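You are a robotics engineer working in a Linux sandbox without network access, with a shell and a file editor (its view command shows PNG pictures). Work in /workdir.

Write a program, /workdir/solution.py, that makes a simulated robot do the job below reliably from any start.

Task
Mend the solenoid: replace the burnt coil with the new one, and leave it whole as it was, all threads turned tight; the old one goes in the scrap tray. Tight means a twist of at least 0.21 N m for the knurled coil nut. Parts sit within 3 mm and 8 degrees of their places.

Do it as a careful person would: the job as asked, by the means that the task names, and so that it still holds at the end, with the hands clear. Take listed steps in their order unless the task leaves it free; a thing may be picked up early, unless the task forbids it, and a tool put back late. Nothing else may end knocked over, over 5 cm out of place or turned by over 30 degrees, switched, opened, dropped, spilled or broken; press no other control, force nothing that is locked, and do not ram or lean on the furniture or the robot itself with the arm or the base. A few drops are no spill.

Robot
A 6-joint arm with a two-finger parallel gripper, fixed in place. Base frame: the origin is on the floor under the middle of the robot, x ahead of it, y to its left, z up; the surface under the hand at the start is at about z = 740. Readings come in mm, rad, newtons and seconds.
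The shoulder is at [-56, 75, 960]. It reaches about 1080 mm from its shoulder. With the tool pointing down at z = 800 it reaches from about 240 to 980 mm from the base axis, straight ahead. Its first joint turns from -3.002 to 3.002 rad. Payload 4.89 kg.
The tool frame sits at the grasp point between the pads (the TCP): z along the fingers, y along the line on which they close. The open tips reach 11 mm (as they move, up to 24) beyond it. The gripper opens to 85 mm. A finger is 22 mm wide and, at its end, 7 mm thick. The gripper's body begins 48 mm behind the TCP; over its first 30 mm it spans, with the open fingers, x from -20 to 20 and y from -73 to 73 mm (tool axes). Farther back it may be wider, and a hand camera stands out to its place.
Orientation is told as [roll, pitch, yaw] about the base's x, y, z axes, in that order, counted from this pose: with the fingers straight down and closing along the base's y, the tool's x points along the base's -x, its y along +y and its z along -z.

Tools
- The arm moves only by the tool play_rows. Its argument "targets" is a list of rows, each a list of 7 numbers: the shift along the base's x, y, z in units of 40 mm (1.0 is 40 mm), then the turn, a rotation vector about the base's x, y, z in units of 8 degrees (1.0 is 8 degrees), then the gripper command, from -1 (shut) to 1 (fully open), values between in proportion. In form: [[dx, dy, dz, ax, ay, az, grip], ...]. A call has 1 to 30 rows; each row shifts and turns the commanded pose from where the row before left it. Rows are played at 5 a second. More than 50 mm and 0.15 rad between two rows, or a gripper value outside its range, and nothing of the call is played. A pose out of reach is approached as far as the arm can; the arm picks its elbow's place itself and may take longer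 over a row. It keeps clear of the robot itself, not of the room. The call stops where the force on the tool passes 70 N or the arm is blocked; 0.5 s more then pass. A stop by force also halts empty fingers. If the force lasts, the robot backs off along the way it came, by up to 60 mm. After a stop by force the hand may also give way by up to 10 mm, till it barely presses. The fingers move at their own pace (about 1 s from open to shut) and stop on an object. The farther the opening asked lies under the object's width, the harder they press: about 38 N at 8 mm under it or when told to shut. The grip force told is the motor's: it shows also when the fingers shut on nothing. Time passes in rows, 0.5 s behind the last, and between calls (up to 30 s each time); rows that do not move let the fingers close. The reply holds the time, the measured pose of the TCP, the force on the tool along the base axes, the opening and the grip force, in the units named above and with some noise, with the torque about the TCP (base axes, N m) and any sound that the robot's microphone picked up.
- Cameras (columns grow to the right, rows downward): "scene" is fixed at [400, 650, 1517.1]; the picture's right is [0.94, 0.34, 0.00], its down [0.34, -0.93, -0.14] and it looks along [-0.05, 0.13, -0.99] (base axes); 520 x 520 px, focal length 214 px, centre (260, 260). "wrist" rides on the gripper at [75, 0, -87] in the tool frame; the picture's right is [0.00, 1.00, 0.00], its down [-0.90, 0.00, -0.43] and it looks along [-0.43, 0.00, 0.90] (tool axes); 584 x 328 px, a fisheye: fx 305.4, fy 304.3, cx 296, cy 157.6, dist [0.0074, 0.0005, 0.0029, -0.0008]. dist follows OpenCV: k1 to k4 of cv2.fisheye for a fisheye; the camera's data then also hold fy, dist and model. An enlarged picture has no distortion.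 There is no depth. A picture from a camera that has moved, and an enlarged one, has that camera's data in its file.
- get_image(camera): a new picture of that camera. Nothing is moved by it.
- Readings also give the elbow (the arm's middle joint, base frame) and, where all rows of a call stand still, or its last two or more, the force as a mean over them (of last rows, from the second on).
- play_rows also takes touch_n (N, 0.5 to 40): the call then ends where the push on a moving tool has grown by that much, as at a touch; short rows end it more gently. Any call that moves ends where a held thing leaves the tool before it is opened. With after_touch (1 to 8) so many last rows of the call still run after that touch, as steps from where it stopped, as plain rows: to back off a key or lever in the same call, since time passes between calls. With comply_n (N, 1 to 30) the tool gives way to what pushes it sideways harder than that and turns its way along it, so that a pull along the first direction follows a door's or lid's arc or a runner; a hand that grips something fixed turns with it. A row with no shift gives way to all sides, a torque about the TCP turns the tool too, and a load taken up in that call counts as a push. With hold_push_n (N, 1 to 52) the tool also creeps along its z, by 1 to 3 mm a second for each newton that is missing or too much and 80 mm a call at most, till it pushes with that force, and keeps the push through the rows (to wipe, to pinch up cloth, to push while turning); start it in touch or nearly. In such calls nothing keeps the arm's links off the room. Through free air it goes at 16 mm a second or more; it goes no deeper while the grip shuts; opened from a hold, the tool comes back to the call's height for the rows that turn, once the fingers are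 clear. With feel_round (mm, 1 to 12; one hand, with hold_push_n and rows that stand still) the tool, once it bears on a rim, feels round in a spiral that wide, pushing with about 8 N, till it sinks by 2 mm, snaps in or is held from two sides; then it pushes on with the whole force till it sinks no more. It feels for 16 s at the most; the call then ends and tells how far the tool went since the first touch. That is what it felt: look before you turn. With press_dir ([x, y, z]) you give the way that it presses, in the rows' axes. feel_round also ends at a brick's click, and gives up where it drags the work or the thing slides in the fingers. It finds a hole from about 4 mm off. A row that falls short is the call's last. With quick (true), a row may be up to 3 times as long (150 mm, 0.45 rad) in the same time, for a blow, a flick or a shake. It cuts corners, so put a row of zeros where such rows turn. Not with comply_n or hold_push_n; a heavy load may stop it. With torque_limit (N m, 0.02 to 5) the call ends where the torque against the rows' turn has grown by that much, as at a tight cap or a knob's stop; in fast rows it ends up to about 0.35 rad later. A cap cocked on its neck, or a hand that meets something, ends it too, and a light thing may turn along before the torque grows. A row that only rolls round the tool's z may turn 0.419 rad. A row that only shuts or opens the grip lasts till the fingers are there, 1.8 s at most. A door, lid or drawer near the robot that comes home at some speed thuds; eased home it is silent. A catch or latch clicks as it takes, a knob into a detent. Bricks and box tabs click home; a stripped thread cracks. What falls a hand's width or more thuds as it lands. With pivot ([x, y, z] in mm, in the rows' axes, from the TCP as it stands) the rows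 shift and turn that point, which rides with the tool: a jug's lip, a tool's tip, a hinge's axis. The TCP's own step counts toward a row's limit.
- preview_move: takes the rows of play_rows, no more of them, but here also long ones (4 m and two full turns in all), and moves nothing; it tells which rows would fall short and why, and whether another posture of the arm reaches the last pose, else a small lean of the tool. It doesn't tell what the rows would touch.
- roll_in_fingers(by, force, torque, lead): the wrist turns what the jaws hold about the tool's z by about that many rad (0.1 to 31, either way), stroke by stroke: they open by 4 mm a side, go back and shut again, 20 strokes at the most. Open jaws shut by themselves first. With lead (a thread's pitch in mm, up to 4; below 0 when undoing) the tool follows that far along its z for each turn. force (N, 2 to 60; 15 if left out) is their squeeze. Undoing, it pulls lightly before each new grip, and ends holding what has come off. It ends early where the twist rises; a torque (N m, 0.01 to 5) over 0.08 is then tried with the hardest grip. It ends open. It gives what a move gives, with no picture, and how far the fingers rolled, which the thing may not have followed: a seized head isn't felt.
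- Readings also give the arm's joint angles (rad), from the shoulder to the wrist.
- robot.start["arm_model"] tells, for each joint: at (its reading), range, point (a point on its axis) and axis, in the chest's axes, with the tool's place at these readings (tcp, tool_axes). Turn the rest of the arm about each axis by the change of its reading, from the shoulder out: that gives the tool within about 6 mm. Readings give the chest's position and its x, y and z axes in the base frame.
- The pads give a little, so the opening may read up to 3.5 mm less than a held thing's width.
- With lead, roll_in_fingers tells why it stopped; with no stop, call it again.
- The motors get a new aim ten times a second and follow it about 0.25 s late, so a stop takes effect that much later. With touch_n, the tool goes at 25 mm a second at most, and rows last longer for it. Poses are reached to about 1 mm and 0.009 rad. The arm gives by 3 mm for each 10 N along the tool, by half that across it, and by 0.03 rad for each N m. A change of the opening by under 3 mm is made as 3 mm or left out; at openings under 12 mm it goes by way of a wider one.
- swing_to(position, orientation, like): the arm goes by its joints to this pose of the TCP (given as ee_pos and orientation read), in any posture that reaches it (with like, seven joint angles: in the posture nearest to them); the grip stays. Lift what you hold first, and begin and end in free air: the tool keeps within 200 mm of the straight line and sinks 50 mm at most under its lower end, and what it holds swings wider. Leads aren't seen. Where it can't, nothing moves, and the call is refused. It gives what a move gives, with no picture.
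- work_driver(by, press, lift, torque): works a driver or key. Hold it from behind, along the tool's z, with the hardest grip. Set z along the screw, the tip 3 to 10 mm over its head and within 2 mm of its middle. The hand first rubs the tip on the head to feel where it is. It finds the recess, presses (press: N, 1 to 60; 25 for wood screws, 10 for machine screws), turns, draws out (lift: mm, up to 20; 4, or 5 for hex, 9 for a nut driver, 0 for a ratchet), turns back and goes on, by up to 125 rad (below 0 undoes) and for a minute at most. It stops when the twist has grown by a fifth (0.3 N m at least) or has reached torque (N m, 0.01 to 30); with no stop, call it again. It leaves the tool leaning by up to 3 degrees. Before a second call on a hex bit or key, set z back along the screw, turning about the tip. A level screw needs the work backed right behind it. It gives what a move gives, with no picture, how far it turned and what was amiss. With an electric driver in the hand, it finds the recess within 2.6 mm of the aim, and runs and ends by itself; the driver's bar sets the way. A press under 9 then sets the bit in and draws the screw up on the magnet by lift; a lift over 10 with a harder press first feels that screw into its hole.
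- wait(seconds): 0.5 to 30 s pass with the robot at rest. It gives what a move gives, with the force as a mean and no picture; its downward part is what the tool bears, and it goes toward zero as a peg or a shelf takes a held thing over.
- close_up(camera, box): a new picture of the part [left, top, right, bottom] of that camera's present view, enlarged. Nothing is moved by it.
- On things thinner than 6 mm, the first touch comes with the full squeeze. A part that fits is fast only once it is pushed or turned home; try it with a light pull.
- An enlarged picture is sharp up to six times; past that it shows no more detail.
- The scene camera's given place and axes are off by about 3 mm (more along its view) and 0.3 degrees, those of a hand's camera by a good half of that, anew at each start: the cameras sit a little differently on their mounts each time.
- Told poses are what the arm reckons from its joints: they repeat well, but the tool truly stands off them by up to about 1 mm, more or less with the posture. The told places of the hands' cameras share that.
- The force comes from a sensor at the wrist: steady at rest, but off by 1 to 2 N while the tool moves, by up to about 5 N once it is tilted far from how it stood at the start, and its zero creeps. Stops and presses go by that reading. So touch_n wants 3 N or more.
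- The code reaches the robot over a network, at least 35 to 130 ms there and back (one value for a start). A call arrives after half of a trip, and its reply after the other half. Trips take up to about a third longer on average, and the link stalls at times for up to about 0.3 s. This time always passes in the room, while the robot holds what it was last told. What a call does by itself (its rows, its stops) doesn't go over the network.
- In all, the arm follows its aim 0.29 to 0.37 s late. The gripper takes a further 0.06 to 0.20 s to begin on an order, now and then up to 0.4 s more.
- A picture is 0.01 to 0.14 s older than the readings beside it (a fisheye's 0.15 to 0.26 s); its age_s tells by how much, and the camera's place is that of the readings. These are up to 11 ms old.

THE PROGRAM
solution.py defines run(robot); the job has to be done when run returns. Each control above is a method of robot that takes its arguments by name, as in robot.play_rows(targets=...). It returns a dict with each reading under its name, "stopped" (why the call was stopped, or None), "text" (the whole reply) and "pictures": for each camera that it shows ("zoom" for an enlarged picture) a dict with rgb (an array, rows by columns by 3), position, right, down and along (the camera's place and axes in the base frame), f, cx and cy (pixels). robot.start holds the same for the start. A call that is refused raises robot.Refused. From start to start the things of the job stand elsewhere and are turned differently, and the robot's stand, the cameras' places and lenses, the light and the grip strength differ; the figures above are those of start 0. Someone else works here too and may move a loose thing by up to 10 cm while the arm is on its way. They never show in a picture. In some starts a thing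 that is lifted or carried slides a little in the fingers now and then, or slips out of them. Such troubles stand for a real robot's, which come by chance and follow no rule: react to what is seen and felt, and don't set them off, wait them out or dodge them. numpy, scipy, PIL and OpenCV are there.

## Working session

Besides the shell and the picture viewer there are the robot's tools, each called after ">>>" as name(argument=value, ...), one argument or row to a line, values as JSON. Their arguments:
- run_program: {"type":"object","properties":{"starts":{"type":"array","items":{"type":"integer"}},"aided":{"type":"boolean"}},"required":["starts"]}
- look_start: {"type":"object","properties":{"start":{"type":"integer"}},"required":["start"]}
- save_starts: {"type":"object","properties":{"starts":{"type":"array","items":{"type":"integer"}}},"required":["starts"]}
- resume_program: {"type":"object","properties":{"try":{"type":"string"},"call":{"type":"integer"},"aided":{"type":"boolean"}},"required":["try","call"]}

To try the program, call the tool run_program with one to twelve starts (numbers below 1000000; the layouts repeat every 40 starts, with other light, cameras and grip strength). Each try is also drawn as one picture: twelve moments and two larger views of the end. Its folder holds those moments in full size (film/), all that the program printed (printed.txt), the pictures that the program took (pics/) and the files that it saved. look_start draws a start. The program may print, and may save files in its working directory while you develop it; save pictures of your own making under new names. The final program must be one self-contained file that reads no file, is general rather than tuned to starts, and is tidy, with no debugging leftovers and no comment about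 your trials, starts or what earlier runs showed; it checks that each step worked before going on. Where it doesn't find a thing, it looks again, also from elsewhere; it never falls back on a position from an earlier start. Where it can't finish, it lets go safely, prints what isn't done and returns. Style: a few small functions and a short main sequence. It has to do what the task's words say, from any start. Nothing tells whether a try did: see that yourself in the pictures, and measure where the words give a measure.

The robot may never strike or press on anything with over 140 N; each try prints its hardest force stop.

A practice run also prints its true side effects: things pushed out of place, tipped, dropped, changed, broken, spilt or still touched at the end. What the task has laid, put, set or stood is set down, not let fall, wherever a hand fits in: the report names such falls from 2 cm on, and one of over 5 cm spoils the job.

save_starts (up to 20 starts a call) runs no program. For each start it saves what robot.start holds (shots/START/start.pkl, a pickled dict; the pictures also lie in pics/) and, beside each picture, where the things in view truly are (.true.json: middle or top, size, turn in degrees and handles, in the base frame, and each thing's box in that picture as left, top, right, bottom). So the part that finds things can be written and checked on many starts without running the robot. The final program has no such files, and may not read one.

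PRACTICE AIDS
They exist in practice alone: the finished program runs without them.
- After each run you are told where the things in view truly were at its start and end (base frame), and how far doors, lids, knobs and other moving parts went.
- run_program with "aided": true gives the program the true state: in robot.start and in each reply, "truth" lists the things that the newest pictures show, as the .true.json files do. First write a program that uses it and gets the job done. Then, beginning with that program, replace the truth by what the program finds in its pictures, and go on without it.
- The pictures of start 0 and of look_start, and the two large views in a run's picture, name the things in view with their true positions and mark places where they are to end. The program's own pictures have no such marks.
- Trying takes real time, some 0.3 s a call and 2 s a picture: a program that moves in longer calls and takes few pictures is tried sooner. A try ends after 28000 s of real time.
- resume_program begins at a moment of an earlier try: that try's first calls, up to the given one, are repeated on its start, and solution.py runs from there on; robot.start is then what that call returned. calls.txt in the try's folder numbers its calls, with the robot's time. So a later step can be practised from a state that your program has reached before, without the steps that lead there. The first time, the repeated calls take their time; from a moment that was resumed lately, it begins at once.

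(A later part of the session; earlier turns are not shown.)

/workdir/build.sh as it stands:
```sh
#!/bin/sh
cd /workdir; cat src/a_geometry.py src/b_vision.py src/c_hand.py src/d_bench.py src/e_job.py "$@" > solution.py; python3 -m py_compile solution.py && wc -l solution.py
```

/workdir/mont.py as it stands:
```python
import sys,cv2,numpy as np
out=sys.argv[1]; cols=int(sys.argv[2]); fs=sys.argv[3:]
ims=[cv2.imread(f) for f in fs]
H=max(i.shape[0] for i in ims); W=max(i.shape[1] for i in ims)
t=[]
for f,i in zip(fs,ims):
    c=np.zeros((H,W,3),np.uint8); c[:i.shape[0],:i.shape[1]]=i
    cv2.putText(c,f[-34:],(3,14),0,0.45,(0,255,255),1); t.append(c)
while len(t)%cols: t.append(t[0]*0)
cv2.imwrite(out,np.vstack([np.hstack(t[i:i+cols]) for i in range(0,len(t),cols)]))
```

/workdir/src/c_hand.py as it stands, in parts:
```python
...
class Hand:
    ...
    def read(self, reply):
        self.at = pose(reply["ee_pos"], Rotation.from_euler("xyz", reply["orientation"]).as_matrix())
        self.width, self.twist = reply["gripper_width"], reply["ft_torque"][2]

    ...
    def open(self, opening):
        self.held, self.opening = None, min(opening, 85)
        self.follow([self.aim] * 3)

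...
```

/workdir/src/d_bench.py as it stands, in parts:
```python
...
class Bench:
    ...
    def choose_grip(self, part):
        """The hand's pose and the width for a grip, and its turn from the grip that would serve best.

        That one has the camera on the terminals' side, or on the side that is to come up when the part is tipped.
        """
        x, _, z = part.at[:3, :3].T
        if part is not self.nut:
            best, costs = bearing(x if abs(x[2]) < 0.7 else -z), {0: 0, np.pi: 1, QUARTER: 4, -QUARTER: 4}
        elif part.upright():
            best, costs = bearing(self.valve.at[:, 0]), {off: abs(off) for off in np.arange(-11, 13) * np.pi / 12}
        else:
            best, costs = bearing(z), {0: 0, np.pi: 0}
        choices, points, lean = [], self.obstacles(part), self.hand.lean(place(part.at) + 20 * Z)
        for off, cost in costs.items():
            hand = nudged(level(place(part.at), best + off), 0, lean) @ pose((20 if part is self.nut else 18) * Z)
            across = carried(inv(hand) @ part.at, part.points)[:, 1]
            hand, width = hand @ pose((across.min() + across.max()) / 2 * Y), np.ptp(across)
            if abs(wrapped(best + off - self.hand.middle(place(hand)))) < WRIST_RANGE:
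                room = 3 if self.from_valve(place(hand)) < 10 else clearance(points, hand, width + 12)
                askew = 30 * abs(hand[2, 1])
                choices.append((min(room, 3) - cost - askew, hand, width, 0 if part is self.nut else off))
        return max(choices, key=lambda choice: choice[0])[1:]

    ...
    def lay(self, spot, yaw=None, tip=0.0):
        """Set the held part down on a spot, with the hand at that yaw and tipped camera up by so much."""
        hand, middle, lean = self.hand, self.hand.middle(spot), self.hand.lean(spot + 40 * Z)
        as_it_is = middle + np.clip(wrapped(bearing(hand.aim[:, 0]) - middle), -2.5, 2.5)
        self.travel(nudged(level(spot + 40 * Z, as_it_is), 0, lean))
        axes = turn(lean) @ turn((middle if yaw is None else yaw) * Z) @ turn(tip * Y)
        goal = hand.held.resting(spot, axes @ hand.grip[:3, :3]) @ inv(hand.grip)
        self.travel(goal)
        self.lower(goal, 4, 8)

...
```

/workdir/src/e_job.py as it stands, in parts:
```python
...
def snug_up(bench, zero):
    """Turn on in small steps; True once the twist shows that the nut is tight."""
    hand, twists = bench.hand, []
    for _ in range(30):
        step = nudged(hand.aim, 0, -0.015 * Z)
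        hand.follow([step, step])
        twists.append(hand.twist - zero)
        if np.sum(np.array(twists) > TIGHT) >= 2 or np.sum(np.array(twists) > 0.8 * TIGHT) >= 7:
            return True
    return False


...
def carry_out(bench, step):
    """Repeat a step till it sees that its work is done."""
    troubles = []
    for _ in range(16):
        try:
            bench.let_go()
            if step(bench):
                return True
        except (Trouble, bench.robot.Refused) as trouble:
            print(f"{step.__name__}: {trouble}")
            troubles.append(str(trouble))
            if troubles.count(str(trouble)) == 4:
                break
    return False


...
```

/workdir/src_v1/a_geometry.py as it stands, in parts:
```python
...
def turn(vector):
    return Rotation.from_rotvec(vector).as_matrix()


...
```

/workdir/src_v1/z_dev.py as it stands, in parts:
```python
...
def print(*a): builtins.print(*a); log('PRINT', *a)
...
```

```bash
cd /workdir; awk '/STEP put_on_nut/{f=1} f' runs/015_start0/log.txt | head -95 | cut -c1-235
```

```text
STEP put_on_nut
 #162 345.4 n=1 d=[-0.1, -0.4, -0.0] r=[0.0, 0.0, -0.0]  -> [537.3, 608.1, 925.2] [0.0, 0.001, 0.702] F[0.0, -0.1, -0.1] T-0.01 w85.2 g0.0 
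 #163 346.5 n=2 d=[0.0, 0.0, 0.0] r=[-0.0, -0.0, -0.0]  -> [537.3, 608.1, 925.2] [0.0, 0.001, 0.702] F[-0.15, -0.28, 0.05] T-0.01 w85.2 g0.1 
 #164 close_up {'camera': 'wrist', 'box': [222, 91, 371, 240]}
SEES coil nut 0.097 [537.5, 607.6, 846.6] yaw 45.2 z-axis [0.0, 0.0, 1.0] err [69.5, 71.6, 100.6] true yaw -56.0 tilt 0 cpu 0.0
 #165 348.3 n=5 d=[-69.7, -71.1, -0.1] r=[0.0, -0.0, 0.01]  -> [467.2, 536.9, 925.2] [0.0, -0.004, 0.711] F[0.0, -0.3, 0.4] T-0.01 w85.2 g0.0 
 #166 349.4 n=2 d=[0.0, 0.0, 0.0] r=[0.0, -0.0, 0.0]  -> [467.4, 537.2, 925.0] [0.0, -0.002, 0.711] F[0.31, -0.38, -0.01] T-0.01 w85.2 g0.0 
 #167 close_up {'camera': 'wrist', 'box': [252, 61, 341, 150]}
SEES coil nut 0.988 [468.3, 535.9, 744.0] yaw 4.9 z-axis [0.0, 0.0, 1.0] err [0.3, -0.1, -2.0] true yaw -56.0 tilt 0 cpu 0.4
 #169 351.6 n=5 d=[0.9, -1.0, -97.7] r=[-0.0, 0.0, 0.08]  -> [468.8, 535.6, 827.7] [0.002, 0.007, 0.785] F[0.1, -0.3, 0.3] T0.0 w40.8 g0.0 
 #170 352.7 n=2 d=[0.0, 0.0, 0.0] r=[-0.0, 0.0, -0.0]  -> [468.9, 535.6, 828.1] [0.002, 0.005, 0.785] F[0.24, -0.59, 0.47] T0.01 w40.8 g0.0 
 #171 close_up {'camera': 'wrist', 'box': [233, 82, 364, 214]}
SEES coil nut 0.986 [468.2, 536.1, 744.7] yaw 1.6 z-axis [0.0, 0.0, 1.0] err [0.2, 0.1, -1.3] true yaw -56.0 tilt 0 cpu 0.0
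 #173 353.7 n=1 d=[-0.4, 0.3, -0.3] r=[0.0, -0.0, 0.0]  -> [468.3, 536.8, 827.2] [-0.002, -0.002, 0.794] F[0.4, -0.5, 0.3] T-0.01 w40.8 g0.1 
 #174 357.0 n=13 d=[-0.0, -0.2, -62.6] r=[-0.0, 0.0, -0.0] {'touch_n': 6} -> [468.6, 536.6, 765.1] [-0.002, -0.002, 0.794] F[0.1, -0.4, 0.8] T0.01 w40.8 g0.1 
 #175 358.9 n=3 d=[0.0, 0.0, 0.0] r=[0.0, -0.0, 0.0]  -> [468.5, 536.5, 765.1] [-0.002, -0.002, 0.785] F[0.23, -0.57, 0.07] T0.0 w0.0 g25.0 
PRINT put_on_nut: the fingers missed the coil nut
 #176 360.6 n=3 d=[0.0, 0.0, 0.0] r=[-0.0, -0.0, -0.0]  -> [468.5, 536.5, 765.1] [-0.002, -0.002, 0.785] F[0.22, -0.59, 0.11] T0.0 w12.0 g0.0 
 #177 363.8 n=7 d=[0.0, 0.0, 63.2] r=[0.0, -0.0, -0.0] {'touch_n': 25} -> [468.4, 536.3, 828.2] [-0.002, -0.004, 0.785] F[0.5, -1.0, -0.3] T-0.01 w84.8 g0.0 
 #178 365.6 n=6 d=[69.1, 71.3, 96.9] r=[-0.0, 0.0, -0.08]  -> [537.3, 607.2, 924.7] [-0.002, 0.005, 0.709] F[0.4, -1.2, -0.2] T0.0 w84.8 g0.2 
 #179 366.7 n=2 d=[0.0, 0.0, 0.0] r=[-0.0, 0.0, 0.0]  -> [537.3, 607.2, 924.8] [-0.002, 0.004, 0.709] F[0.19, -0.86, -0.15] T0.0 w84.8 g0.1 
 #180 close_up {'camera': 'wrist', 'box': [224, 93, 373, 242]}
SEES coil nut 0.097 [537.5, 607.6, 846.5] yaw 45.2 z-axis [0.0, 0.0, 1.0] err [160.5, 51.6, 100.5] true yaw -57.0 tilt 0 cpu 0.0
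 #181 368.5 n=5 d=[-69.2, -71.4, 0.2] r=[0.0, -0.0, 0.0]  -> [468.4, 535.7, 924.7] [-0.002, 0.001, 0.709] F[0.2, -0.6, 0.0] T-0.01 w84.8 g0.1 
 #182 369.6 n=2 d=[0.0, 0.0, 0.0] r=[-0.0, 0.0, 0.0]  -> [468.4, 536.0, 924.6] [-0.002, 0.003, 0.709] F[0.28, -0.49, 0.09] T-0.01 w84.8 g0.0 
 #183 close_up {'camera': 'wrist', 'box': [253, 62, 342, 151]}
SEES coil nut 0.036 [513.1, 580.7, 701.2] yaw 68.1 z-axis [0.0, 0.0, 1.0] err [136.1, 24.7, -44.8] true yaw -57.0 tilt 0 cpu 0.5
 #184 372.0 n=6 d=[-0.1, 0.1, 135.2] r=[0.0, -0.0, 0.0]  -> [468.4, 535.9, 1059.8] [-0.002, 0.003, 0.709] F[0.4, -0.3, -0.9] T-0.01 w84.8 g0.1 
 #185 373.1 n=2 d=[0.0, 0.0, 0.0] r=[0.0, -0.0, -0.0]  -> [468.4, 536.0, 1059.6] [-0.002, 0.003, 0.709] F[0.27, -0.33, -0.64] T-0.01 w84.8 g0.1 
 #186 get_image {'camera': 'wrist'}
 #187 374.2 n=2 d=[0.0, 0.0, 0.0] r=[-0.0, -0.0, 0.0]  -> [468.4, 536.0, 1059.6] [-0.002, 0.003, 0.709] F[0.19, -0.34, -0.58] T-0.01 w84.8 g0.1 
 #188 close_up {'camera': 'wrist', 'box': [323, 6, 383, 66]}
SEES coil nut 0.987 [376.2, 555.4, 742.1] yaw 6.5 z-axis [0.0, 0.0, 1.0] err [-0.8, -0.6, -3.9] true yaw -57.0 tilt 0 cpu 0.4
 #189 376.8 n=7 d=[-92.1, 19.4, -134.7] r=[0.0, -0.0, 0.12]  -> [376.5, 555.4, 925.3] [0.005, 0.0, 0.832] F[0.0, -1.1, 0.0] T0.0 w84.8 g0.1 
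 #190 377.9 n=2 d=[0.0, 0.0, 0.0] r=[0.0, -0.0, 0.0]  -> [376.7, 555.4, 925.6] [0.005, 0.0, 0.832] F[-0.1, -0.86, 0.26] T0.0 w84.8 g0.0 
 #191 close_up {'camera': 'wrist', 'box': [252, 61, 341, 150]}
SEES coil nut 0.987 [377.1, 556.0, 744.0] yaw 0.3 z-axis [0.0, 0.0, 1.0] err [0.1, 0.0, -2.0] true yaw -57.0 tilt 0 cpu 0.4
 #193 380.1 n=5 d=[0.7, 0.6, -106.7] r=[-0.0, -0.0, -0.04]  -> [376.4, 555.8, 818.6] [0.002, -0.002, 0.796] F[0.0, -0.4, -0.1] T0.0 w40.0 g0.0 
 #194 381.2 n=2 d=[0.0, 0.0, 0.0] r=[-0.0, 0.0, 0.0]  -> [376.4, 555.9, 818.9] [0.002, -0.004, 0.796] F[-0.14, -0.51, 0.06] T0.0 w40.0 g0.0 
 #195 close_up {'camera': 'wrist', 'box': [228, 85, 365, 223]}
SEES coil nut 0.988 [377.4, 555.8, 744.7] yaw -0.0 z-axis [0.0, 0.0, 1.0] err [0.4, -0.2, -1.3] true yaw -57.0 tilt 0 cpu 0.0
 #197 382.3 n=1 d=[0.6, -0.1, -0.1] r=[-0.0, 0.0, -0.0]  -> [377.5, 556.3, 818.9] [0.002, -0.004, 0.787] F[-0.2, -0.9, 0.1] T0.0 w40.0 g0.1 
 #198 385.1 n=11 d=[-0.0, -0.1, -54.0] r=[-0.0, 0.0, 0.0] {'touch_n': 6} -> [377.3, 556.5, 765.1] [0.002, -0.004, 0.787] F[-0.2, -1.2, 0.5] T0.0 w40.0 g0.2 
 #199 386.8 n=3 d=[0.0, 0.0, 0.0] r=[0.0, 0.0, 0.0]  -> [377.3, 556.5, 765.1] [0.002, -0.004, 0.787] F[-0.02, -0.75, 0.51] T0.0 w28.0 g37.9 
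 #200 389.6 n=6 d=[0.0, 0.0, 57.1] r=[0.0, -0.0, 0.0] {'touch_n': 25} -> [376.8, 556.0, 822.0] [0.002, -0.004, 0.787] F[-0.1, -0.3, 0.2] T-0.01 w0.0 g11.2 {'stopped in row 6': 'the held thing left the tool; the commanded pose is now th
 #201 394.1  {'seconds': 4} -> [376.8, 556.0, 821.9] [0.002, -0.004, 0.787] F[-0.27, -0.59, -0.25] T-0.01 w0.0 g29.2 
PRINT put_on_nut: the coil nut slipped out of the fingers
 #202 395.8 n=3 d=[0.0, 0.0, 0.0] r=[-0.0, -0.0, 0.0]  -> [376.8, 556.0, 821.9] [0.002, -0.004, 0.787] F[-0.29, -0.61, -0.22] T-0.01 w12.0 g0.1 
 #203 398.3 n=9 d=[160.4, 51.5, 103.1] r=[-0.0, 0.0, -0.08]  -> [537.1, 606.8, 925.0] [0.004, 0.005, 0.708] F[-0.1, -0.1, 0.0] T-0.01 w85.2 g0.1 
 #204 399.4 n=2 d=[0.0, 0.0, 0.0] r=[-0.0, -0.0, -0.0]  -> [537.1, 606.8, 925.0] [0.002, 0.003, 0.708] F[-0.27, -0.37, 0.07] T-0.01 w85.2 g0.1 
 #205 close_up {'camera': 'wrist', 'box': [224, 93, 372, 242]}
SEES coil nut 0.097 [537.5, 607.6, 846.8] yaw 45.2 z-axis [0.0, 0.0, 1.0] err [165.5, 50.6, 100.8] true yaw -52.0 tilt 0 cpu 0.0
 #206 401.8 n=8 d=[-160.4, -51.9, 0.1] r=[0.0, -0.0, 0.13]  -> [376.1, 555.9, 925.1] [-0.002, 0.0, 0.829] F[0.4, -0.3, 0.1] T-0.01 w85.2 g0.1 
 #207 402.8 n=2 d=[0.0, 0.0, 0.0] r=[0.0, -0.0, -0.0]  -> [376.5, 555.9, 925.0] [0.0, 0.002, 0.829] F[0.24, -0.45, 0.0] T-0.01 w85.2 g0.0 
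 #208 close_up {'camera': 'wrist', 'box': [252, 61, 341, 150]}
SEES coil nut 0.988 [373.0, 556.4, 744.2] yaw 0.1 z-axis [0.0, 0.0, 1.0] err [1.0, -0.6, -1.8] true yaw -52.0 tilt 0 cpu 0.4
 #210 405.1 n=5 d=[-3.6, 0.8, -106.5] r=[0.0, -0.0, -0.04]  -> [372.8, 556.3, 818.3] [0.002, -0.004, 0.789] F[0.1, -0.4, 0.1] T0.01 w40.5 g0.0 
 #211 406.2 n=2 d=[0.0, 0.0, 0.0] r=[0.0, -0.0, 0.0]  -> [372.8, 556.3, 818.7] [0.002, -0.004, 0.791] F[0.11, -0.67, 0.12] T0.01 w40.5 g0.0 
 #212 close_up {'camera': 'wrist', 'box': [228, 85, 366, 223]}
SEES coil nut 0.987 [373.4, 556.6, 744.6] yaw 0.2 z-axis [0.0, 0.0, 1.0] err [1.4, -0.4, -1.4] true yaw -52.0 tilt 0 cpu 0.0
 #214 407.2 n=1 d=[0.5, 0.2, 0.0] r=[-0.0, 0.0, -0.0]  -> [373.5, 556.7, 818.6] [0.002, -0.004, 0.791] F[0.0, -0.6, -0.1] T0.01 w40.5 g0.1 
 #215 410.1 n=11 d=[-0.0, -0.0, -54.0] r=[-0.0, 0.0, -0.0] {'touch_n': 6} -> [373.2, 557.0, 764.4] [-0.005, 0.0, 0.79] F[-0.2, -0.4, 0.3] T0.01 w40.5 g0.1 
 #216 412.0 n=3 d=[0.0, 0.0, 0.0] r=[-0.0, 0.0, 0.0]  -> [373.2, 557.0, 764.5] [-0.005, 0.0, 0.79] F[0.01, -0.59, 0.43] T0.02 w27.5 g37.5 
 #217 414.9 n=6 d=[0.0, 0.0, 56.9] r=[-0.0, -0.0, 0.0] {'touch_n': 25} -> [373.0, 556.6, 821.5] [-0.005, 0.0, 0.79] F[0.4, -0.9, -0.5] T-0.02 w27.5 g38.1 
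 #218 416.2 n=10 d=[164.1, 51.3, 88.0] r=[-0.0, -0.0, -0.0]  -> [436.8, 576.0, 856.0] [-0.005, 0.002, 0.79] F[-0.6, -0.7, -0.1] T-0.01 w0.0 g26.9 {'stopped in row 4': 'the held thing left the tool; the commanded pose is now the measure
 #219 420.8  {'seconds': 4} -> [437.0, 575.9, 855.8] [-0.005, 0.0, 0.79] F[-0.63, -0.79, -0.28] T-0.01 w0.0 g26.5 
PRINT put_on_nut: the coil nut slipped out of the fingers
 #220 422.4 n=3 d=[0.0, 0.0, 0.0] r=[-0.0, -0.0, -0.0]  -> [437.0, 575.9, 855.8] [-0.005, 0.0, 0.79] F[-0.7, -0.79, -0.36] T0.0 w12.0 g0.0 
 #221 424.3 n=6 d=[100.6, 31.7, 69.2] r=[0.0, 0.0, -0.08]  -> [538.0, 607.8, 924.8] [-0.004, 0.003, 0.707] F[-0.1, -0.8, 0.0] T-0.01 w84.8 g0.1 
 #222 425.4 n=2 d=[0.0, 0.0, 0.0] r=[0.0, 0.0, -0.0]  -> [537.7, 607.9, 925.0] [-0.004, 0.003, 0.707] F[-0.45, -0.74, -0.17] T-0.02 w84.8 g0.1 
 #223 close_up {'camera': 'wrist', 'box': [223, 91, 373, 240]}
SEES coil nut 0.097 [537.5, 607.6, 846.1] yaw 45.2 z-axis [0.0, 0.0, 1.0] err [143.5, 31.6, 92.1] true yaw 30.0 tilt 90 cpu 0.0
 #224 427.2 n=5 d=[-100.7, -32.2, 0.1] r=[0.0, 0.0, 0.07]  -> [436.9, 575.7, 925.0] [0.002, -0.004, 0.775] F[0.2, -0.6, -0.3] T0.0 w84.8 g0.1 
 #225 428.3 n=2 d=[0.0, 0.0, 0.0] r=[-0.0, 0.0, -0.0]  -> [437.2, 575.6, 925.0] [0.004, -0.002, 0.775] F[0.3, -0.49, -0.26] T0.0 w84.8 g0.0 
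 #226 close_up {'camera': 'wrist', 'box': [252, 61, 341, 150]}
SEES coil nut 0.032 [481.1, 620.4, 703.1] yaw -23.8 z-axis [0.0, 0.0, 1.0] err [87.1, 44.4, -50.9] true yaw 30.0 tilt 90 cpu 0.4
 #227 430.7 n=6 d=[-0.1, -0.0, 135.1] r=[-0.0, -0.0, 0.0]  -> [437.1, 575.8, 1060.1] [0.003, 0.0, 0.784] F[-0.1, -0.5, -0.4] T-0.01 w84.8 g0.2 
 #228 431.8 n=2 d=[0.0, 0.0, 0.0] r=[0.0, -0.0, -0.0]  -> [437.1, 575.8, 1059.9] [0.003, 0.0, 0.784] F[-0.24, -0.67, -0.4] T-0.01 w84.8 g0.0 
 #229 get_image {'camera': 'wrist'}
 #230 432.9 n=2 d=[0.0, 0.0, 0.0] r=[0.0, 0.0, 0.0]  -> [437.1, 575.8, 1059.9] [0.003, 0.0, 0.784] F[-0.21, -0.67, -0.38] T-0.01 w84.8 g0.0 
 #231 close_up {'camera': 'wrist', 'box': [288, 26, 349, 87]}
SEES coil nut 0.982 [393.8, 575.8, 751.5] yaw 120.6 z-axis [-0.51, 0.86, 0.0] err [-0.2, -0.2, -2.5] true yaw 30.0 tilt 90 cpu 0.4
 #232 435.3 n=6 d=[-43.2, 0.1, -134.9] r=[-0.0, -0.0, 0.05]  -> [394.0, 575.8, 924.8] [-0.002, -0.002, 0.826] F[-0.4, -0.7, 0.2] T0.0 w84.8 g0.1 
 #233 436.4 n=2 d=[0.0, 0.0, 0.0] r=[0.0, -0.0, 0.0]  -> [394.1, 575.7, 925.0] [-0.002, -0.002, 0.826] F[-0.33, -0.9, 0.27] T0.0 w84.8 g0.0 
 #234 close_up {'camera': 'wrist', 'box': [253, 61, 342, 150]}
SEES coil nut 0.983 [394.1, 575.9, 752.5] yaw 120.8 z-axis [-0.51, 0.86, 0.0] err [0.1, -0.1, -1.5] true yaw 30.0 tilt 90 cpu 0.4
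 #236 439.6 n=10 d=[0.2, 0.1, -106.4] r=[-0.0, 0.0, 1.28]  -> [394.1, 575.7, 818.0] [0.005, 0.002, 2.109] F[-0.2, -0.8, 0.1] T0.01 w40.0 g0.0 
 #237 440.7 n=2 d=[0.0, 0.0, 0.0] r=[-0.0, 0.0, -0.0]  -> [394.1, 575.7, 818.3] [0.004, 0.002, 2.105] F[-0.45, -0.76, 0.09] T0.0 w40.0 g0.0 
 #238 close_up {'camera': 'wrist', 'box': [224, 89, 369, 233]}
SEES coil nut 0.988 [394.1, 576.1, 753.4] yaw 120.7 z-axis [-0.51, 0.86, 0.0] err [0.1, 0.1, -0.6] true yaw 30.0 tilt 90 cpu 0.0
 #240 441.7 n=1 d=[0.0, 0.3, 0.2] r=[0.0, -0.0, -0.0]  -> [394.1, 575.7, 818.2] [0.005, 0.002, 2.105] F[-0.7, -0.9, 0.3] T0.01 w40.0 g0.1 
 #241 444.4 n=10 d=[0.0, 0.1, -45.1] r=[0.0, -0.0, 0.0] {'touch_n': 6} -> [394.0, 576.6, 773.7] [-0.003, 0.003, 2.105] F[-0.3, -0.7, 0.2] T0.0 w40.0 g0.0 
 #242 446.3 n=3 d=[0.0, 0.0, 0.0] r=[-0.0, 0.0, -0.0]  -> [394.0, 576.6, 773.9] [-0.003, 0.003, 2.105] F[-0.36, -0.83, 0.36] T0.0 w27.5 g37.8 
 #244 447.7 n=6 d=[0.0, 0.0, 56.1] r=[0.0, -0.0, -0.0] {'touch_n': 25} -> [394.0, 576.4, 795.9] [-0.005, 0.003, 2.105] F[-0.5, -0.8, -0.6] T-0.01 w0.0 g23.2 {'stopped in row 3': 'the held thing left the tool; the commanded pose is now 
 #245 452.2  {'seconds': 4} -> [394.0, 576.4, 795.6] [-0.003, 0.003, 2.105] F[-0.36, -0.84, -0.57] T-0.01 w0.0 g29.8 
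```

```bash
cd /workdir && awk '/#245 /{f=1} f' runs/015_start0/log.txt | grep -v -E "n=2 d=\[0.0|close_up" | head -60 | cut -c1-200 | sed -n '1,60p' | grep -E "SEES|PRINT|touch|stopped"; echo; tail -42 runs/015_start0/log.txt | cut -c1-210 | grep -v "n=3 d=\[0.0" | tail -32
```

```text
PRINT put_on_nut: the coil nut slipped out of the fingers
 #247 455.3 n=3 d=[0.0, 0.0, 22.8] r=[-0.0, -0.0, 0.0] {'touch_n': 25} -> [393.7, 576.2, 819.0] [-0.005, 0.003, 2.105] F[-0.3, -0.6, -0.3] T-0.01 w85.2 g0.2 
SEES coil nut 0.097 [537.5, 607.6, 846.2] yaw 45.2 z-axis [0.0, 0.0, 1.0] err [133.5, 52.6, 99.2] true yaw 93.0 tilt 180 cpu 0.0
SEES coil nut 0.985 [404.1, 554.4, 743.7] yaw -38.0 z-axis [0.0, 0.0, 1.0] err [0.1, -0.6, -3.3] true yaw 93.0 tilt 180 cpu 0.4
SEES coil nut 0.984 [404.3, 554.7, 744.6] yaw -33.9 z-axis [0.0, 0.0, 1.0] err [0.3, -0.3, -2.4] true yaw 93.0 tilt 180 cpu 0.0
 #260 469.8 n=11 d=[-0.2, 0.1, -54.0] r=[-0.0, -0.0, -0.0] {'touch_n': 6} -> [404.6, 554.8, 765.3] [0.007, -0.002, 0.791] F[-0.4, -0.9, -0.1] T0.01 w40.5 g0.1 
 #262 474.6 n=6 d=[0.0, 0.0, 57.3] r=[0.0, 0.0, 0.0] {'touch_n': 25} -> [404.3, 554.4, 822.6] [-0.002, 0.002, 0.791] F[-0.3, -0.3, -1.3] T-0.01 w28.0 g38.0 
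SEES coil nut 0.960 [538.9, 607.3, 889.6] yaw 39.1 z-axis [0.0, 0.0, 1.0] err [1.9, 0.3, -2.4] true yaw 94.0 tilt 180 cpu 0.0
 #267 480.5 n=3 d=[-0.0, -0.1, -12.3] r=[-0.0, 0.0, -0.0] {'touch_n': 7} -> [536.0, 608.1, 897.8] [-0.002, 0.002, 0.791] F[-0.3, -0.4, -0.3] T0.01 w28.0 g38.0 
 #268 482.6 n=9 d=[-0.0, -0.1, -13.8] r=[-0.0, 0.0, -0.0] {'touch_n': 4} -> [536.5, 608.2, 890.0] [-0.002, 0.0, 0.791] F[2.7, 0.4, 0.0] T0.02 w28.0 g37.8 {'stopped in row 8': 'the force on the tool ch
SEES coil nut 0.901 [537.5, 607.6, 871.0] yaw 45.2 z-axis [0.0, 0.0, 1.0] err [0.5, -0.4, -0.0] true yaw 94.0 tilt 180 cpu 0.0
 #276 495.8 n=4 d=[0.1, 0.0, -15.3] r=[0.0, -0.0, -0.0] {'touch_n': 6} -> [537.2, 607.8, 890.8] [0.005, -0.005, -3.077] F[-0.3, -0.2, 0.5] T0.0 w40.0 g0.2 

 #315 629.7 n=30 d=[0.0, -0.2, -1.3] r=[-0.01, 0.0, -4.03] {'torque_limit': 0.13} -> [536.6, 608.7, 881.8] [-0.004, 0.001, -0.824] F[-3.8, 0.1, 0.4] T0.01 w27.5 g38.2 
 #316 631.4 n=5 d=[0.3, -0.3, -0.3] r=[0.0, -0.0, -0.67] {'torque_limit': 0.13} -> [536.9, 608.7, 881.6] [-0.003, 0.004, -1.492] F[-4.3, 3.4, 0.1] T0.02 w27.5 g38.5 
 #318 640.2 n=30 d=[0.3, -0.5, -0.2] r=[0.0, -0.01, 4.03]  -> [537.6, 607.8, 882.7] [0.003, -0.007, 2.531] F[-0.2, -1.2, -0.1] T0.0 w40.0 g0.0 
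 #319 641.9 n=5 d=[-0.0, -0.1, -0.5] r=[-0.0, -0.0, 0.67]  -> [537.8, 607.4, 882.4] [0.001, 0.002, -3.079] F[-1.0, -1.0, -0.1] T-0.02 w40.0 g0.0 
 #321 650.2 n=30 d=[-0.1, -0.1, -1.1] r=[0.0, 0.0, -4.03] {'torque_limit': 0.13} -> [536.0, 609.1, 881.3] [-0.002, 0.004, -0.824] F[-2.6, 4.5, 0.0] T0.02 w27.5 g37.8 
 #322 651.8 n=5 d=[1.5, -1.5, -0.7] r=[-0.0, -0.0, -0.67] {'torque_limit': 0.13} -> [537.1, 607.4, 881.2] [-0.009, 0.001, -1.319] F[-1.2, -3.4, 0.1] T-0.03 w28.0 g37.9 {'stopped in row 5': 'the torque grew by t
 #323 652.9 n=2 d=[0.0, 0.0, 0.0] r=[0.0, -0.0, -0.01]  -> [537.1, 607.4, 881.2] [-0.009, 0.002, -1.328] F[-0.5, -3.5, 0.0] T0.03 w28.0 g37.9 
 #324 654.0 n=2 d=[0.0, 0.0, 0.0] r=[-0.0, -0.0, -0.02]  -> [537.1, 607.4, 881.2] [-0.011, 0.0, -1.341] F[-0.1, -3.5, -0.2] T0.03 w28.0 g37.8 
 #325 655.1 n=2 d=[0.0, 0.0, 0.0] r=[-0.0, 0.0, -0.02]  -> [537.1, 607.4, 881.2] [-0.009, 0.0, -1.353] F[0.4, -2.6, -0.2] T0.04 w28.0 g37.8 
 #326 656.2 n=2 d=[0.0, 0.0, 0.0] r=[0.0, 0.0, -0.01]  -> [537.1, 607.4, 881.2] [-0.007, 0.002, -1.372] F[0.7, -3.2, -0.5] T0.06 w28.0 g38.1 
 #327 657.3 n=2 d=[0.0, 0.0, 0.0] r=[0.0, -0.0, -0.02]  -> [537.0, 607.4, 881.1] [-0.007, -0.002, -1.382] F[-1.2, -4.0, 0.8] T0.09 w28.0 g38.2 
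 #328 658.4 n=2 d=[0.0, 0.0, 0.0] r=[-0.0, 0.0, -0.02]  -> [537.0, 607.4, 881.1] [-0.007, 0.0, -1.398] F[0.3, -3.3, -0.3] T0.14 w28.0 g37.6 
 #329 659.4 n=2 d=[0.0, 0.0, 0.0] r=[0.0, 0.0, -0.02]  -> [537.0, 607.4, 881.1] [-0.007, 0.002, -1.41] F[-0.4, -3.8, 0.9] T0.21 w28.0 g37.3 
 #330 660.5 n=2 d=[0.0, 0.0, 0.0] r=[0.0, 0.0, -0.01]  -> [537.0, 607.5, 881.1] [-0.005, -0.002, -1.426] F[-0.8, -3.7, 0.8] T0.25 w28.0 g38.0 
 #331 661.6 n=2 d=[0.0, 0.0, 0.0] r=[0.0, -0.0, -0.01]  -> [536.9, 607.5, 881.1] [-0.007, 0.004, -1.44] F[0.0, -3.3, 0.4] T0.22 w28.0 g38.3 
 #332 662.7 n=2 d=[0.0, 0.0, 0.0] r=[-0.0, -0.0, -0.01]  -> [536.9, 607.7, 881.1] [-0.005, 0.0, -1.454] F[0.1, -3.0, 0.1] T0.25 w28.0 g37.3 
 #333 663.8 n=2 d=[0.0, 0.0, 0.0] r=[0.0, -0.0, -0.01]  -> [536.8, 607.9, 881.1] [-0.005, -0.002, -1.47] F[-0.4, -3.5, 0.7] T0.25 w28.0 g37.6 
 #334 664.9 n=2 d=[0.0, 0.0, 0.0] r=[-0.0, 0.0, -0.02]  -> [537.1, 607.9, 881.2] [-0.005, 0.002, -1.485] F[0.3, -3.3, -0.2] T0.09 w28.0 g37.6 
 #335 666.0 n=2 d=[0.0, 0.0, 0.0] r=[0.0, -0.0, -0.02]  -> [537.0, 608.0, 881.2] [-0.005, 0.002, -1.495] F[0.2, -0.1, 0.3] T0.21 w28.0 g38.3 
 #336 667.0 n=2 d=[0.0, 0.0, 0.0] r=[-0.0, -0.0, -0.02]  -> [537.0, 608.0, 881.2] [-0.005, 0.002, -1.506] F[-0.1, -0.1, 0.3] T0.21 w28.0 g38.0 
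 #337 668.1 n=2 d=[0.0, 0.0, 0.0] r=[0.0, -0.0, -0.01]  -> [537.0, 608.1, 881.2] [-0.005, 0.004, -1.523] F[0.2, -0.5, 0.0] T0.31 w27.5 g38.1 
 #338 669.2 n=2 d=[0.0, 0.0, 0.0] r=[-0.0, -0.0, -0.02]  -> [537.0, 608.1, 881.2] [-0.003, 0.003, -1.534] F[0.0, -0.1, 0.1] T0.29 w27.5 g38.1 
 #339 670.3 n=2 d=[0.0, 0.0, 0.0] r=[-0.0, 0.0, -0.02]  -> [537.0, 608.2, 881.2] [-0.003, 0.003, -1.552] F[-0.5, 0.3, -0.4] T0.29 w27.5 g37.6 
 #340 671.4 n=2 d=[0.0, 0.0, 0.0] r=[0.0, 0.0, -0.02]  -> [537.0, 608.2, 881.1] [-0.004, 0.003, -1.571] F[-1.1, -1.2, 0.8] T0.32 w27.5 g37.9 
 #343 679.0 n=17 d=[0.6, -0.6, 18.4] r=[0.0, -0.01, 2.28]  -> [536.9, 608.5, 925.2] [0.002, 0.004, 0.702] F[-0.4, -0.1, 0.4] T-0.02 w85.2 g0.1 
 #344 680.1 n=2 d=[0.0, 0.0, 0.0] r=[0.0, 0.0, 0.0]  -> [536.9, 608.5, 925.2] [0.002, 0.004, 0.7] F[-0.58, -0.14, 0.49] T-0.03 w85.2 g0.1 
 #345 close_up {'camera': 'wrist', 'box': [220, 91, 370, 240]}
SEES coil nut 0.774 [537.5, 607.6, 861.5] yaw 45.2 z-axis [0.0, 0.0, 1.0] err [0.5, -0.4, 0.5] true yaw 112.0 tilt 180 cpu 0.0
STEP withdraw
 #346 682.7 n=9 d=[-107.7, -121.3, 134.9] r=[0.0, -0.0, 0.0]  -> [429.3, 486.7, 1060.5] [-0.005, 0.0, 0.709] F[-0.7, -0.4, -0.1] T-0.02 w85.2 g0.0 
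PRINT The solenoid is mended.
PRINT calls 346 time 682.7
```

```bash
cd /workdir && for s in 3 6 5; do echo == $s; grep -B2 -A12 "left the tool" runs/015_start$s/log.txt | grep -E "SEES|PRINT|touch|stopped" | cut -c1-190; done; grep -h -o "stopped in row[^}]*" runs/015_start3/log.txt | sort | uniq -c | head
```

```text
== 3
 #120 277.6 n=12 d=[-0.2, -0.1, -58.4] r=[-0.0, -0.0, 0.0] {'touch_n': 6} -> [573.2, 644.2, 847.9] [-0.005, 0.0, 0.787] F[-0.2, -0.1, 0.1] T0.0 w52.4 g0.1 
 #123 282.4 n=8 d=[0.0, 0.0, 74.9] r=[0.0, 0.0, 0.0] {'touch_n': 25} -> [573.5, 644.2, 904.7] [-0.005, -0.002, 0.787] F[-0.7, -0.5, -0.8] T-0.01 w9.5 g0.9 {'stopped in row 7': 'the held thin
PRINT scrap_old_coil: the burnt coil slipped out of the fingers
 #126 290.3 n=1 d=[0.0, 0.0, 2.2] r=[-0.0, -0.0, 0.0] {'touch_n': 25} -> [573.4, 644.0, 906.5] [-0.005, -0.002, 0.787] F[-0.5, -0.3, -0.5] T-0.01 w85.2 g0.1 
SEES scrap tray 0.966 [735.0, 508.9, 755.0] yaw 45.0 z-axis [0.0, 0.0, 1.0] err [0.0, -0.1, 0.0] true yaw -45.0 tilt 0 cpu 0.3
SEES burnt coil 0.938 [572.4, 644.3, 830.8] yaw 45.2 z-axis [-0.02, -0.02, 1.0] err [0.1, 1.0, -1.4] true yaw -45.0 tilt 0 cpu 1.2
 #139 306.6 n=12 d=[0.0, 0.1, -58.5] r=[-0.0, 0.0, -0.0] {'touch_n': 6} -> [572.5, 644.2, 848.2] [0.003, -0.006, 0.786] F[-0.4, -0.4, 0.1] T0.02 w52.4 g0.1 
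 #142 310.6 n=8 d=[0.0, 0.0, 75.4] r=[-0.0, -0.0, 0.0] {'touch_n': 25} -> [572.4, 644.3, 885.5] [-0.001, -0.002, 0.786] F[-0.5, 0.4, -0.7] T-0.01 w17.2 g0.7 {'stopped in row 5': 'the held th
PRINT scrap_old_coil: the burnt coil slipped out of the fingers
 #145 318.5 n=3 d=[0.0, 0.0, 21.3] r=[0.0, -0.0, -0.0] {'touch_n': 25} -> [572.4, 644.2, 906.5] [-0.003, -0.002, 0.786] F[-0.6, -0.5, -0.5] T-0.02 w84.8 g0.1 
SEES scrap tray 0.967 [734.8, 508.9, 755.0] yaw 45.1 z-axis [0.0, 0.0, 1.0] err [-0.2, -0.1, 0.0] true yaw -45.0 tilt 0 cpu 0.3
SEES burnt coil 0.939 [572.9, 644.5, 830.7] yaw 45.5 z-axis [-0.01, -0.01, 1.0] err [-0.4, 0.2, -1.4] true yaw -45.0 tilt 0 cpu 1.1
 #158 334.6 n=12 d=[0.1, -0.1, -58.7] r=[0.0, -0.0, 0.0] {'touch_n': 6} -> [572.9, 645.2, 848.0] [0.002, 0.004, 0.782] F[-0.2, -0.5, 0.2] T-0.01 w52.0 g0.0 
 #161 338.9 n=8 d=[0.0, 0.0, 75.5] r=[0.0, 0.0, 0.0] {'touch_n': 25} -> [573.3, 644.6, 887.6] [-0.003, -0.003, 0.78] F[0.1, -2.3, 0.0] T0.01 w9.2 g15.8 {'stopped in row 5': 'the held thing l
PRINT scrap_old_coil: the burnt coil slipped out of the fingers
 #164 346.5 n=2 d=[0.0, 0.0, 19.2] r=[0.0, -0.0, -0.0] {'touch_n': 25} -> [573.1, 644.5, 906.7] [-0.002, -0.005, 0.78] F[-0.5, -0.7, -0.6] T-0.02 w85.2 g0.0 
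SEES scrap tray 0.967 [734.9, 508.9, 755.0] yaw 45.0 z-axis [0.0, 0.0, 1.0] err [-0.1, -0.1, 0.0] true yaw -45.0 tilt 0 cpu 0.3
SEES burnt coil 0.937 [572.8, 643.9, 830.7] yaw 48.1 z-axis [-0.01, -0.01, 1.0] err [-0.2, 0.3, -1.5] true yaw -43.0 tilt 0 cpu 1.2
== 6
 #100 242.9 n=2 d=[0.0, 0.0, 11.6] r=[-0.0, -0.0, -0.0] {'touch_n': 25} -> [645.2, 640.2, 911.3] [0.005, 0.0, 3.103] F[0.4, 0.0, -0.8] T0.02 w28.1 g45.0 
 #102 248.0 n=19 d=[-0.1, 0.1, 0.0] r=[0.0, -0.0, -2.5]  -> [573.8, 571.2, 830.6] [-0.002, 0.0, 1.475] F[0.5, -0.1, 0.2] T0.02 w0.0 g29.7 {'stopped in row 13': 'the held thing left the tool;
PRINT take_off_nut: the coil nut slipped out of the fingers
SEES coil nut 0.094 [644.6, 641.7, 851.5] yaw 44.9 z-axis [0.0, 0.0, 1.0] err [72.6, 75.7, 105.5] true yaw 17.0 tilt 0 cpu 0.0
SEES coil nut 0.990 [574.2, 564.3, 745.3] yaw -4.9 z-axis [0.0, 0.0, 1.0] err [2.2, -1.7, -0.7] true yaw 17.0 tilt 0 cpu 0.5
 #123 275.9 n=12 d=[0.1, -0.2, -58.7] r=[-0.0, -0.0, 0.0] {'touch_n': 6} -> [645.7, 643.4, 848.6] [0.004, -0.002, 0.779] F[0.4, 0.2, 0.5] T0.04 w52.2 g0.1 
 #126 281.2 n=8 d=[0.0, 0.0, 75.8] r=[-0.0, 0.0, -0.0] {'touch_n': 25} -> [645.8, 643.3, 921.9] [0.004, -0.003, 0.779] F[0.4, -0.1, 0.0] T0.0 w22.6 g1.2 {'stopped in row 8': 'the held thing 
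PRINT scrap_old_coil: the burnt coil slipped out of the fingers
SEES scrap tray 0.951 [808.6, 507.8, 755.0] yaw 44.8 z-axis [0.0, 0.0, 1.0] err [2.6, -1.2, 0.0] true yaw -45.0 tilt 0 cpu 0.3
SEES burnt coil 0.937 [645.9, 642.8, 831.2] yaw 45.0 z-axis [-0.02, -0.01, 1.0] err [2.6, -1.5, -0.9] true yaw -45.0 tilt 0 cpu 1.3
 #182 361.9 n=8 d=[-0.0, 0.0, -39.4] r=[0.0, 0.0, -0.0] {'touch_n': 6} -> [478.7, 582.2, 780.8] [-0.002, 0.007, -0.679] F[0.3, -0.1, 0.8] T0.05 w52.5 g0.0 
 #184 366.4 n=6 d=[0.0, 0.0, 56.5] r=[-0.0, 0.0, -0.0] {'touch_n': 25} -> [478.7, 582.1, 831.6] [0.002, 0.007, -0.679] F[-0.2, -0.3, -0.2] T0.02 w23.3 g1.0 {'stopped in row 6': 'the held thi
PRINT fit_new_coil: the new coil slipped out of the fingers
SEES new coil 0.959 [477.8, 559.8, 763.0] yaw -36.6 z-axis [0.01, -0.0, 1.0] err [0.8, -1.7, 1.0] true yaw -127.0 tilt 0 cpu 1.2
SEES new coil 0.949 [478.7, 559.2, 761.9] yaw -36.7 z-axis [0.0, 0.0, 1.0] err [1.7, -2.3, -0.1] true yaw -127.0 tilt 0 cpu 0.1
 #222 421.1 n=11 d=[0.0, 0.3, -53.3] r=[0.0, -0.0, 0.0] {'touch_n': 6} -> [574.1, 564.0, 766.6] [0.0, -0.004, 0.784] F[0.0, -0.4, 0.7] T0.04 w40.3 g0.1 
 #224 425.0 n=6 d=[0.0, 0.0, 56.4] r=[0.0, -0.0, -0.0] {'touch_n': 25} -> [573.6, 563.5, 804.2] [0.0, -0.004, 0.784] F[0.0, -0.4, -0.6] T0.02 w0.0 g23.2 {'stopped in row 5': 'the held thing 
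PRINT put_on_nut: the coil nut slipped out of the fingers
 #227 432.3 n=2 d=[0.0, 0.0, 15.5] r=[0.0, 0.0, -0.0] {'touch_n': 25} -> [573.5, 563.4, 819.7] [0.0, -0.004, 0.784] F[0.3, 0.0, -0.3] T0.0 w85.1 g0.1 
SEES coil nut 0.094 [644.6, 641.7, 851.6] yaw 44.9 z-axis [0.0, 0.0, 1.0] err [71.6, 76.7, 105.6] true yaw 20.0 tilt 0 cpu 0.0
SEES coil nut 0.991 [574.8, 563.6, 745.0] yaw 0.7 z-axis [0.0, 0.0, 1.0] err [1.8, -1.4, -1.0] true yaw 20.0 tilt 0 cpu 0.4
== 5
 #100 239.3 n=2 d=[0.0, 0.0, 11.1] r=[-0.0, -0.0, 0.0] {'touch_n': 25} -> [642.6, 641.7, 909.6] [-0.005, 0.005, 3.1] F[0.2, 2.1, -0.9] T-0.01 w27.9 g36.0 
 #102 242.9 n=19 d=[0.2, -0.0, 0.2] r=[0.0, -0.0, -2.5]  -> [571.0, 571.3, 829.3] [0.002, 0.0, 2.416] F[0.0, 1.3, -0.1] T0.0 w0.0 g28.0 {'stopped in row 6': 'the held thing left the tool; th
PRINT take_off_nut: the coil nut slipped out of the fingers
SEES coil nut 0.099 [642.6, 642.7, 850.6] yaw 45.2 z-axis [0.0, 0.0, 1.0] err [71.6, 70.7, 104.6] true yaw 59.0 tilt 0 cpu 0.0
SEES coil nut 0.980 [570.5, 571.3, 744.1] yaw -2.3 z-axis [0.0, 0.0, 1.0] err [-0.5, -0.7, -1.9] true yaw 59.0 tilt 0 cpu 0.4
      1 stopped in row 10': 'the force on the tool changed by as much as was asked; the commanded p'
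      1 stopped in row 12': 'the force on the tool changed by as much as was asked; the commanded p'
      1 stopped in row 13': 'the force on the tool changed by as much as was asked; the commanded p'
      7 stopped in row 5': 'the force on the tool changed by as much as was asked; the commanded p'
      2 stopped in row 5': 'the held thing left the tool; the commanded pose is now the measured o'
      1 stopped in row 5': 'the torque grew by the amount asked; the commanded pose is now the mea'
      1 stopped in row 6': 'the force on the tool changed by as much as was asked; the commanded p'
      1 stopped in row 7': 'the held thing left the tool; the commanded pose is now the measured o'
      1 stopped in row 9': 'the force on the tool changed by as much as was asked; the commanded p'
```

```bash
cd /workdir && ls runs/015_start0/s*.jpg | tr '\n' ' ' | sed 's/runs.015_start0.//g'; ls runs/015_start0/pics/*zoom.png | tr '\n' ' ' | sed 's/runs.015_start0.pics.//g'
```

```text
s006.jpg s009.jpg s014.jpg s017.jpg s020.jpg s022.jpg s025.jpg s027.jpg s035.jpg s037.jpg s040.jpg s043.jpg s112.jpg s115.jpg s119.jpg s135.jpg s138.jpg s141.jpg s145.jpg s153.jpg s161.jpg s164.jpg s167.jpg s171.jpg s180.jpg s183.jpg s188.jpg s191.jpg s195.jpg s205.jpg s208.jpg s212.jpg s223.jpg s226.jpg s231.jpg s234.jpg s238.jpg s250.jpg s253.jpg s257.jpg s265.jpg s273.jpg s345.jpg 007_zoom.png 010_zoom.png 016_zoom.png 020_zoom.png 024_zoom.png 026_zoom.png 030_zoom.png 032_zoom.png 042_zoom.png 044_zoom.png 048_zoom.png 052_zoom.png 140_zoom.png 143_zoom.png 148_zoom.png 165_zoom.png 169_zoom.png 172_zoom.png 176_zoom.png 185_zoom.png 194_zoom.png 197_zoom.png 200_zoom.png 204_zoom.png 214_zoom.png 217_zoom.png 222_zoom.png 226_zoom.png 230_zoom.png 241_zoom.png 244_zoom.png 248_zoom.png 260_zoom.png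 263_zoom.png 268_zoom.png 271_zoom.png 275_zoom.png 288_zoom.png 291_zoom.png 295_zoom.png 304_zoom.png 312_zoom.png 390_zoom.png 
```

```bash
cd /workdir && P=runs/015_start0/pics; python3 mont.py v/a.png 3 $P/230_zoom.png $P/275_zoom.png $P/295_zoom.png $P/304_zoom.png $P/312_zoom.png $P/390_zoom.png && python3 -c "
import cv2; i=cv2.imread('v/a.png'); print(i.shape)"
```

```text
(1168, 1752, 3)
```

View /workdir/v/a.png

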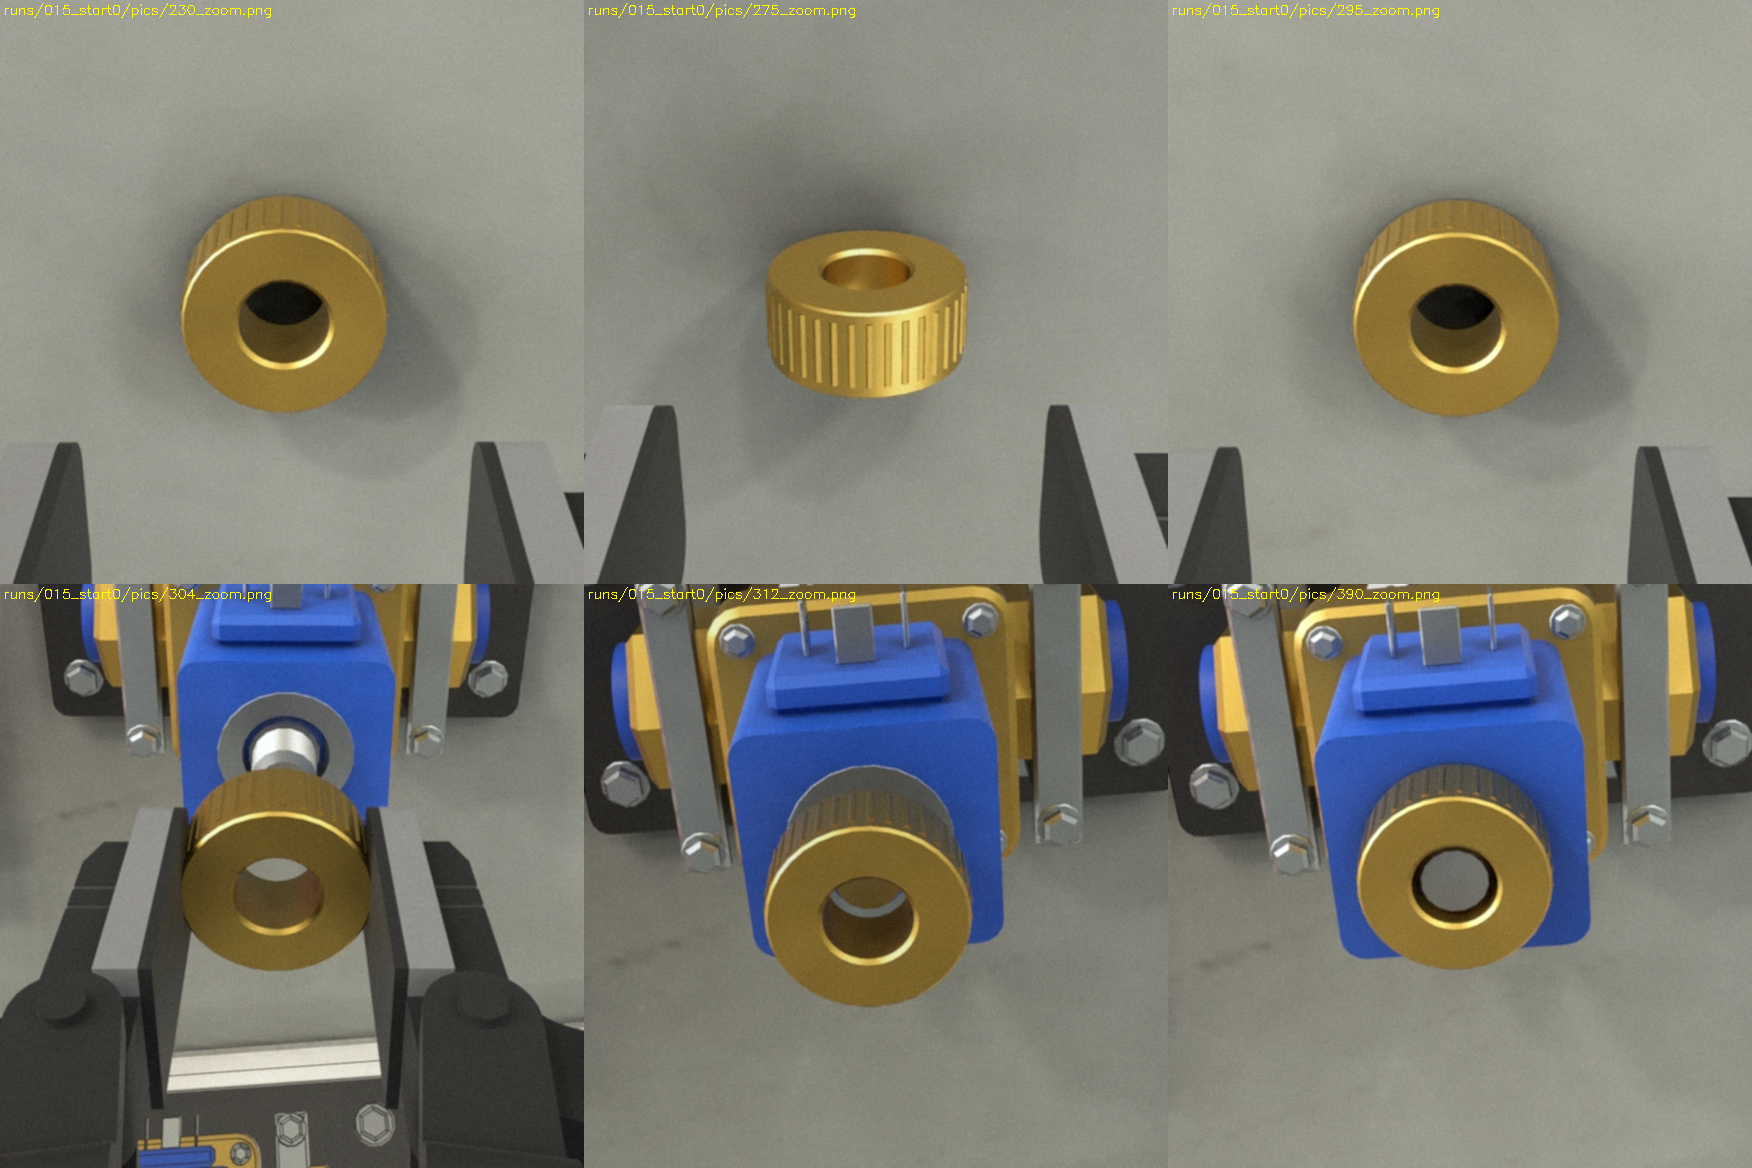

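```bash
cd /workdir && cat > ed.py <<'E'
def sub(path, old, new):
    path='/workdir/src/'+path
    s=open(path).read(); assert s.count(old)==1,(path,old,s.count(old)); open(path,'w').write(s.replace(old,new))
E
python3 - <<'E'
from ed import sub
sub('d_bench.py','(20 if part is self.nut else 18) * Z','(20 if part is self.nut else 9) * Z')
sub('d_bench.py','''- middle), -2.5, 2.5)''','''- middle), -1.5, 1.5)''')
sub('d_bench.py','''turn((middle if yaw is None else yaw) * Z)''','''turn((as_it_is if yaw is None else yaw) * Z)''')
sub('e_job.py','range(16)','range(30)')
sub('e_job.py','''            if troubles.count(str(trouble)) == 4:''','''            if troubles.count(str(trouble)) == 4 and "slipped" not in str(trouble):''')
E
sed -i 's/cv2.imwrite(out,np.vstack(\(.*\)))$/m=np.vstack(\1); k=min(1,1100\/m.shape[1]); cv2.imwrite(out,cv2.resize(m,None,fx=k,fy=k,interpolation=cv2.INTER_AREA))/' mont.py; tail -1 mont.py; ./build.sh src/z_dev.py
```

```text
m=np.vstack([np.hstack(t[i:i+cols]) for i in range(0,len(t),cols)]); k=min(1,1100/m.shape[1]); cv2.imwrite(out,cv2.resize(m,None,fx=k,fy=k,interpolation=cv2.INTER_AREA))
679 solution.py
```

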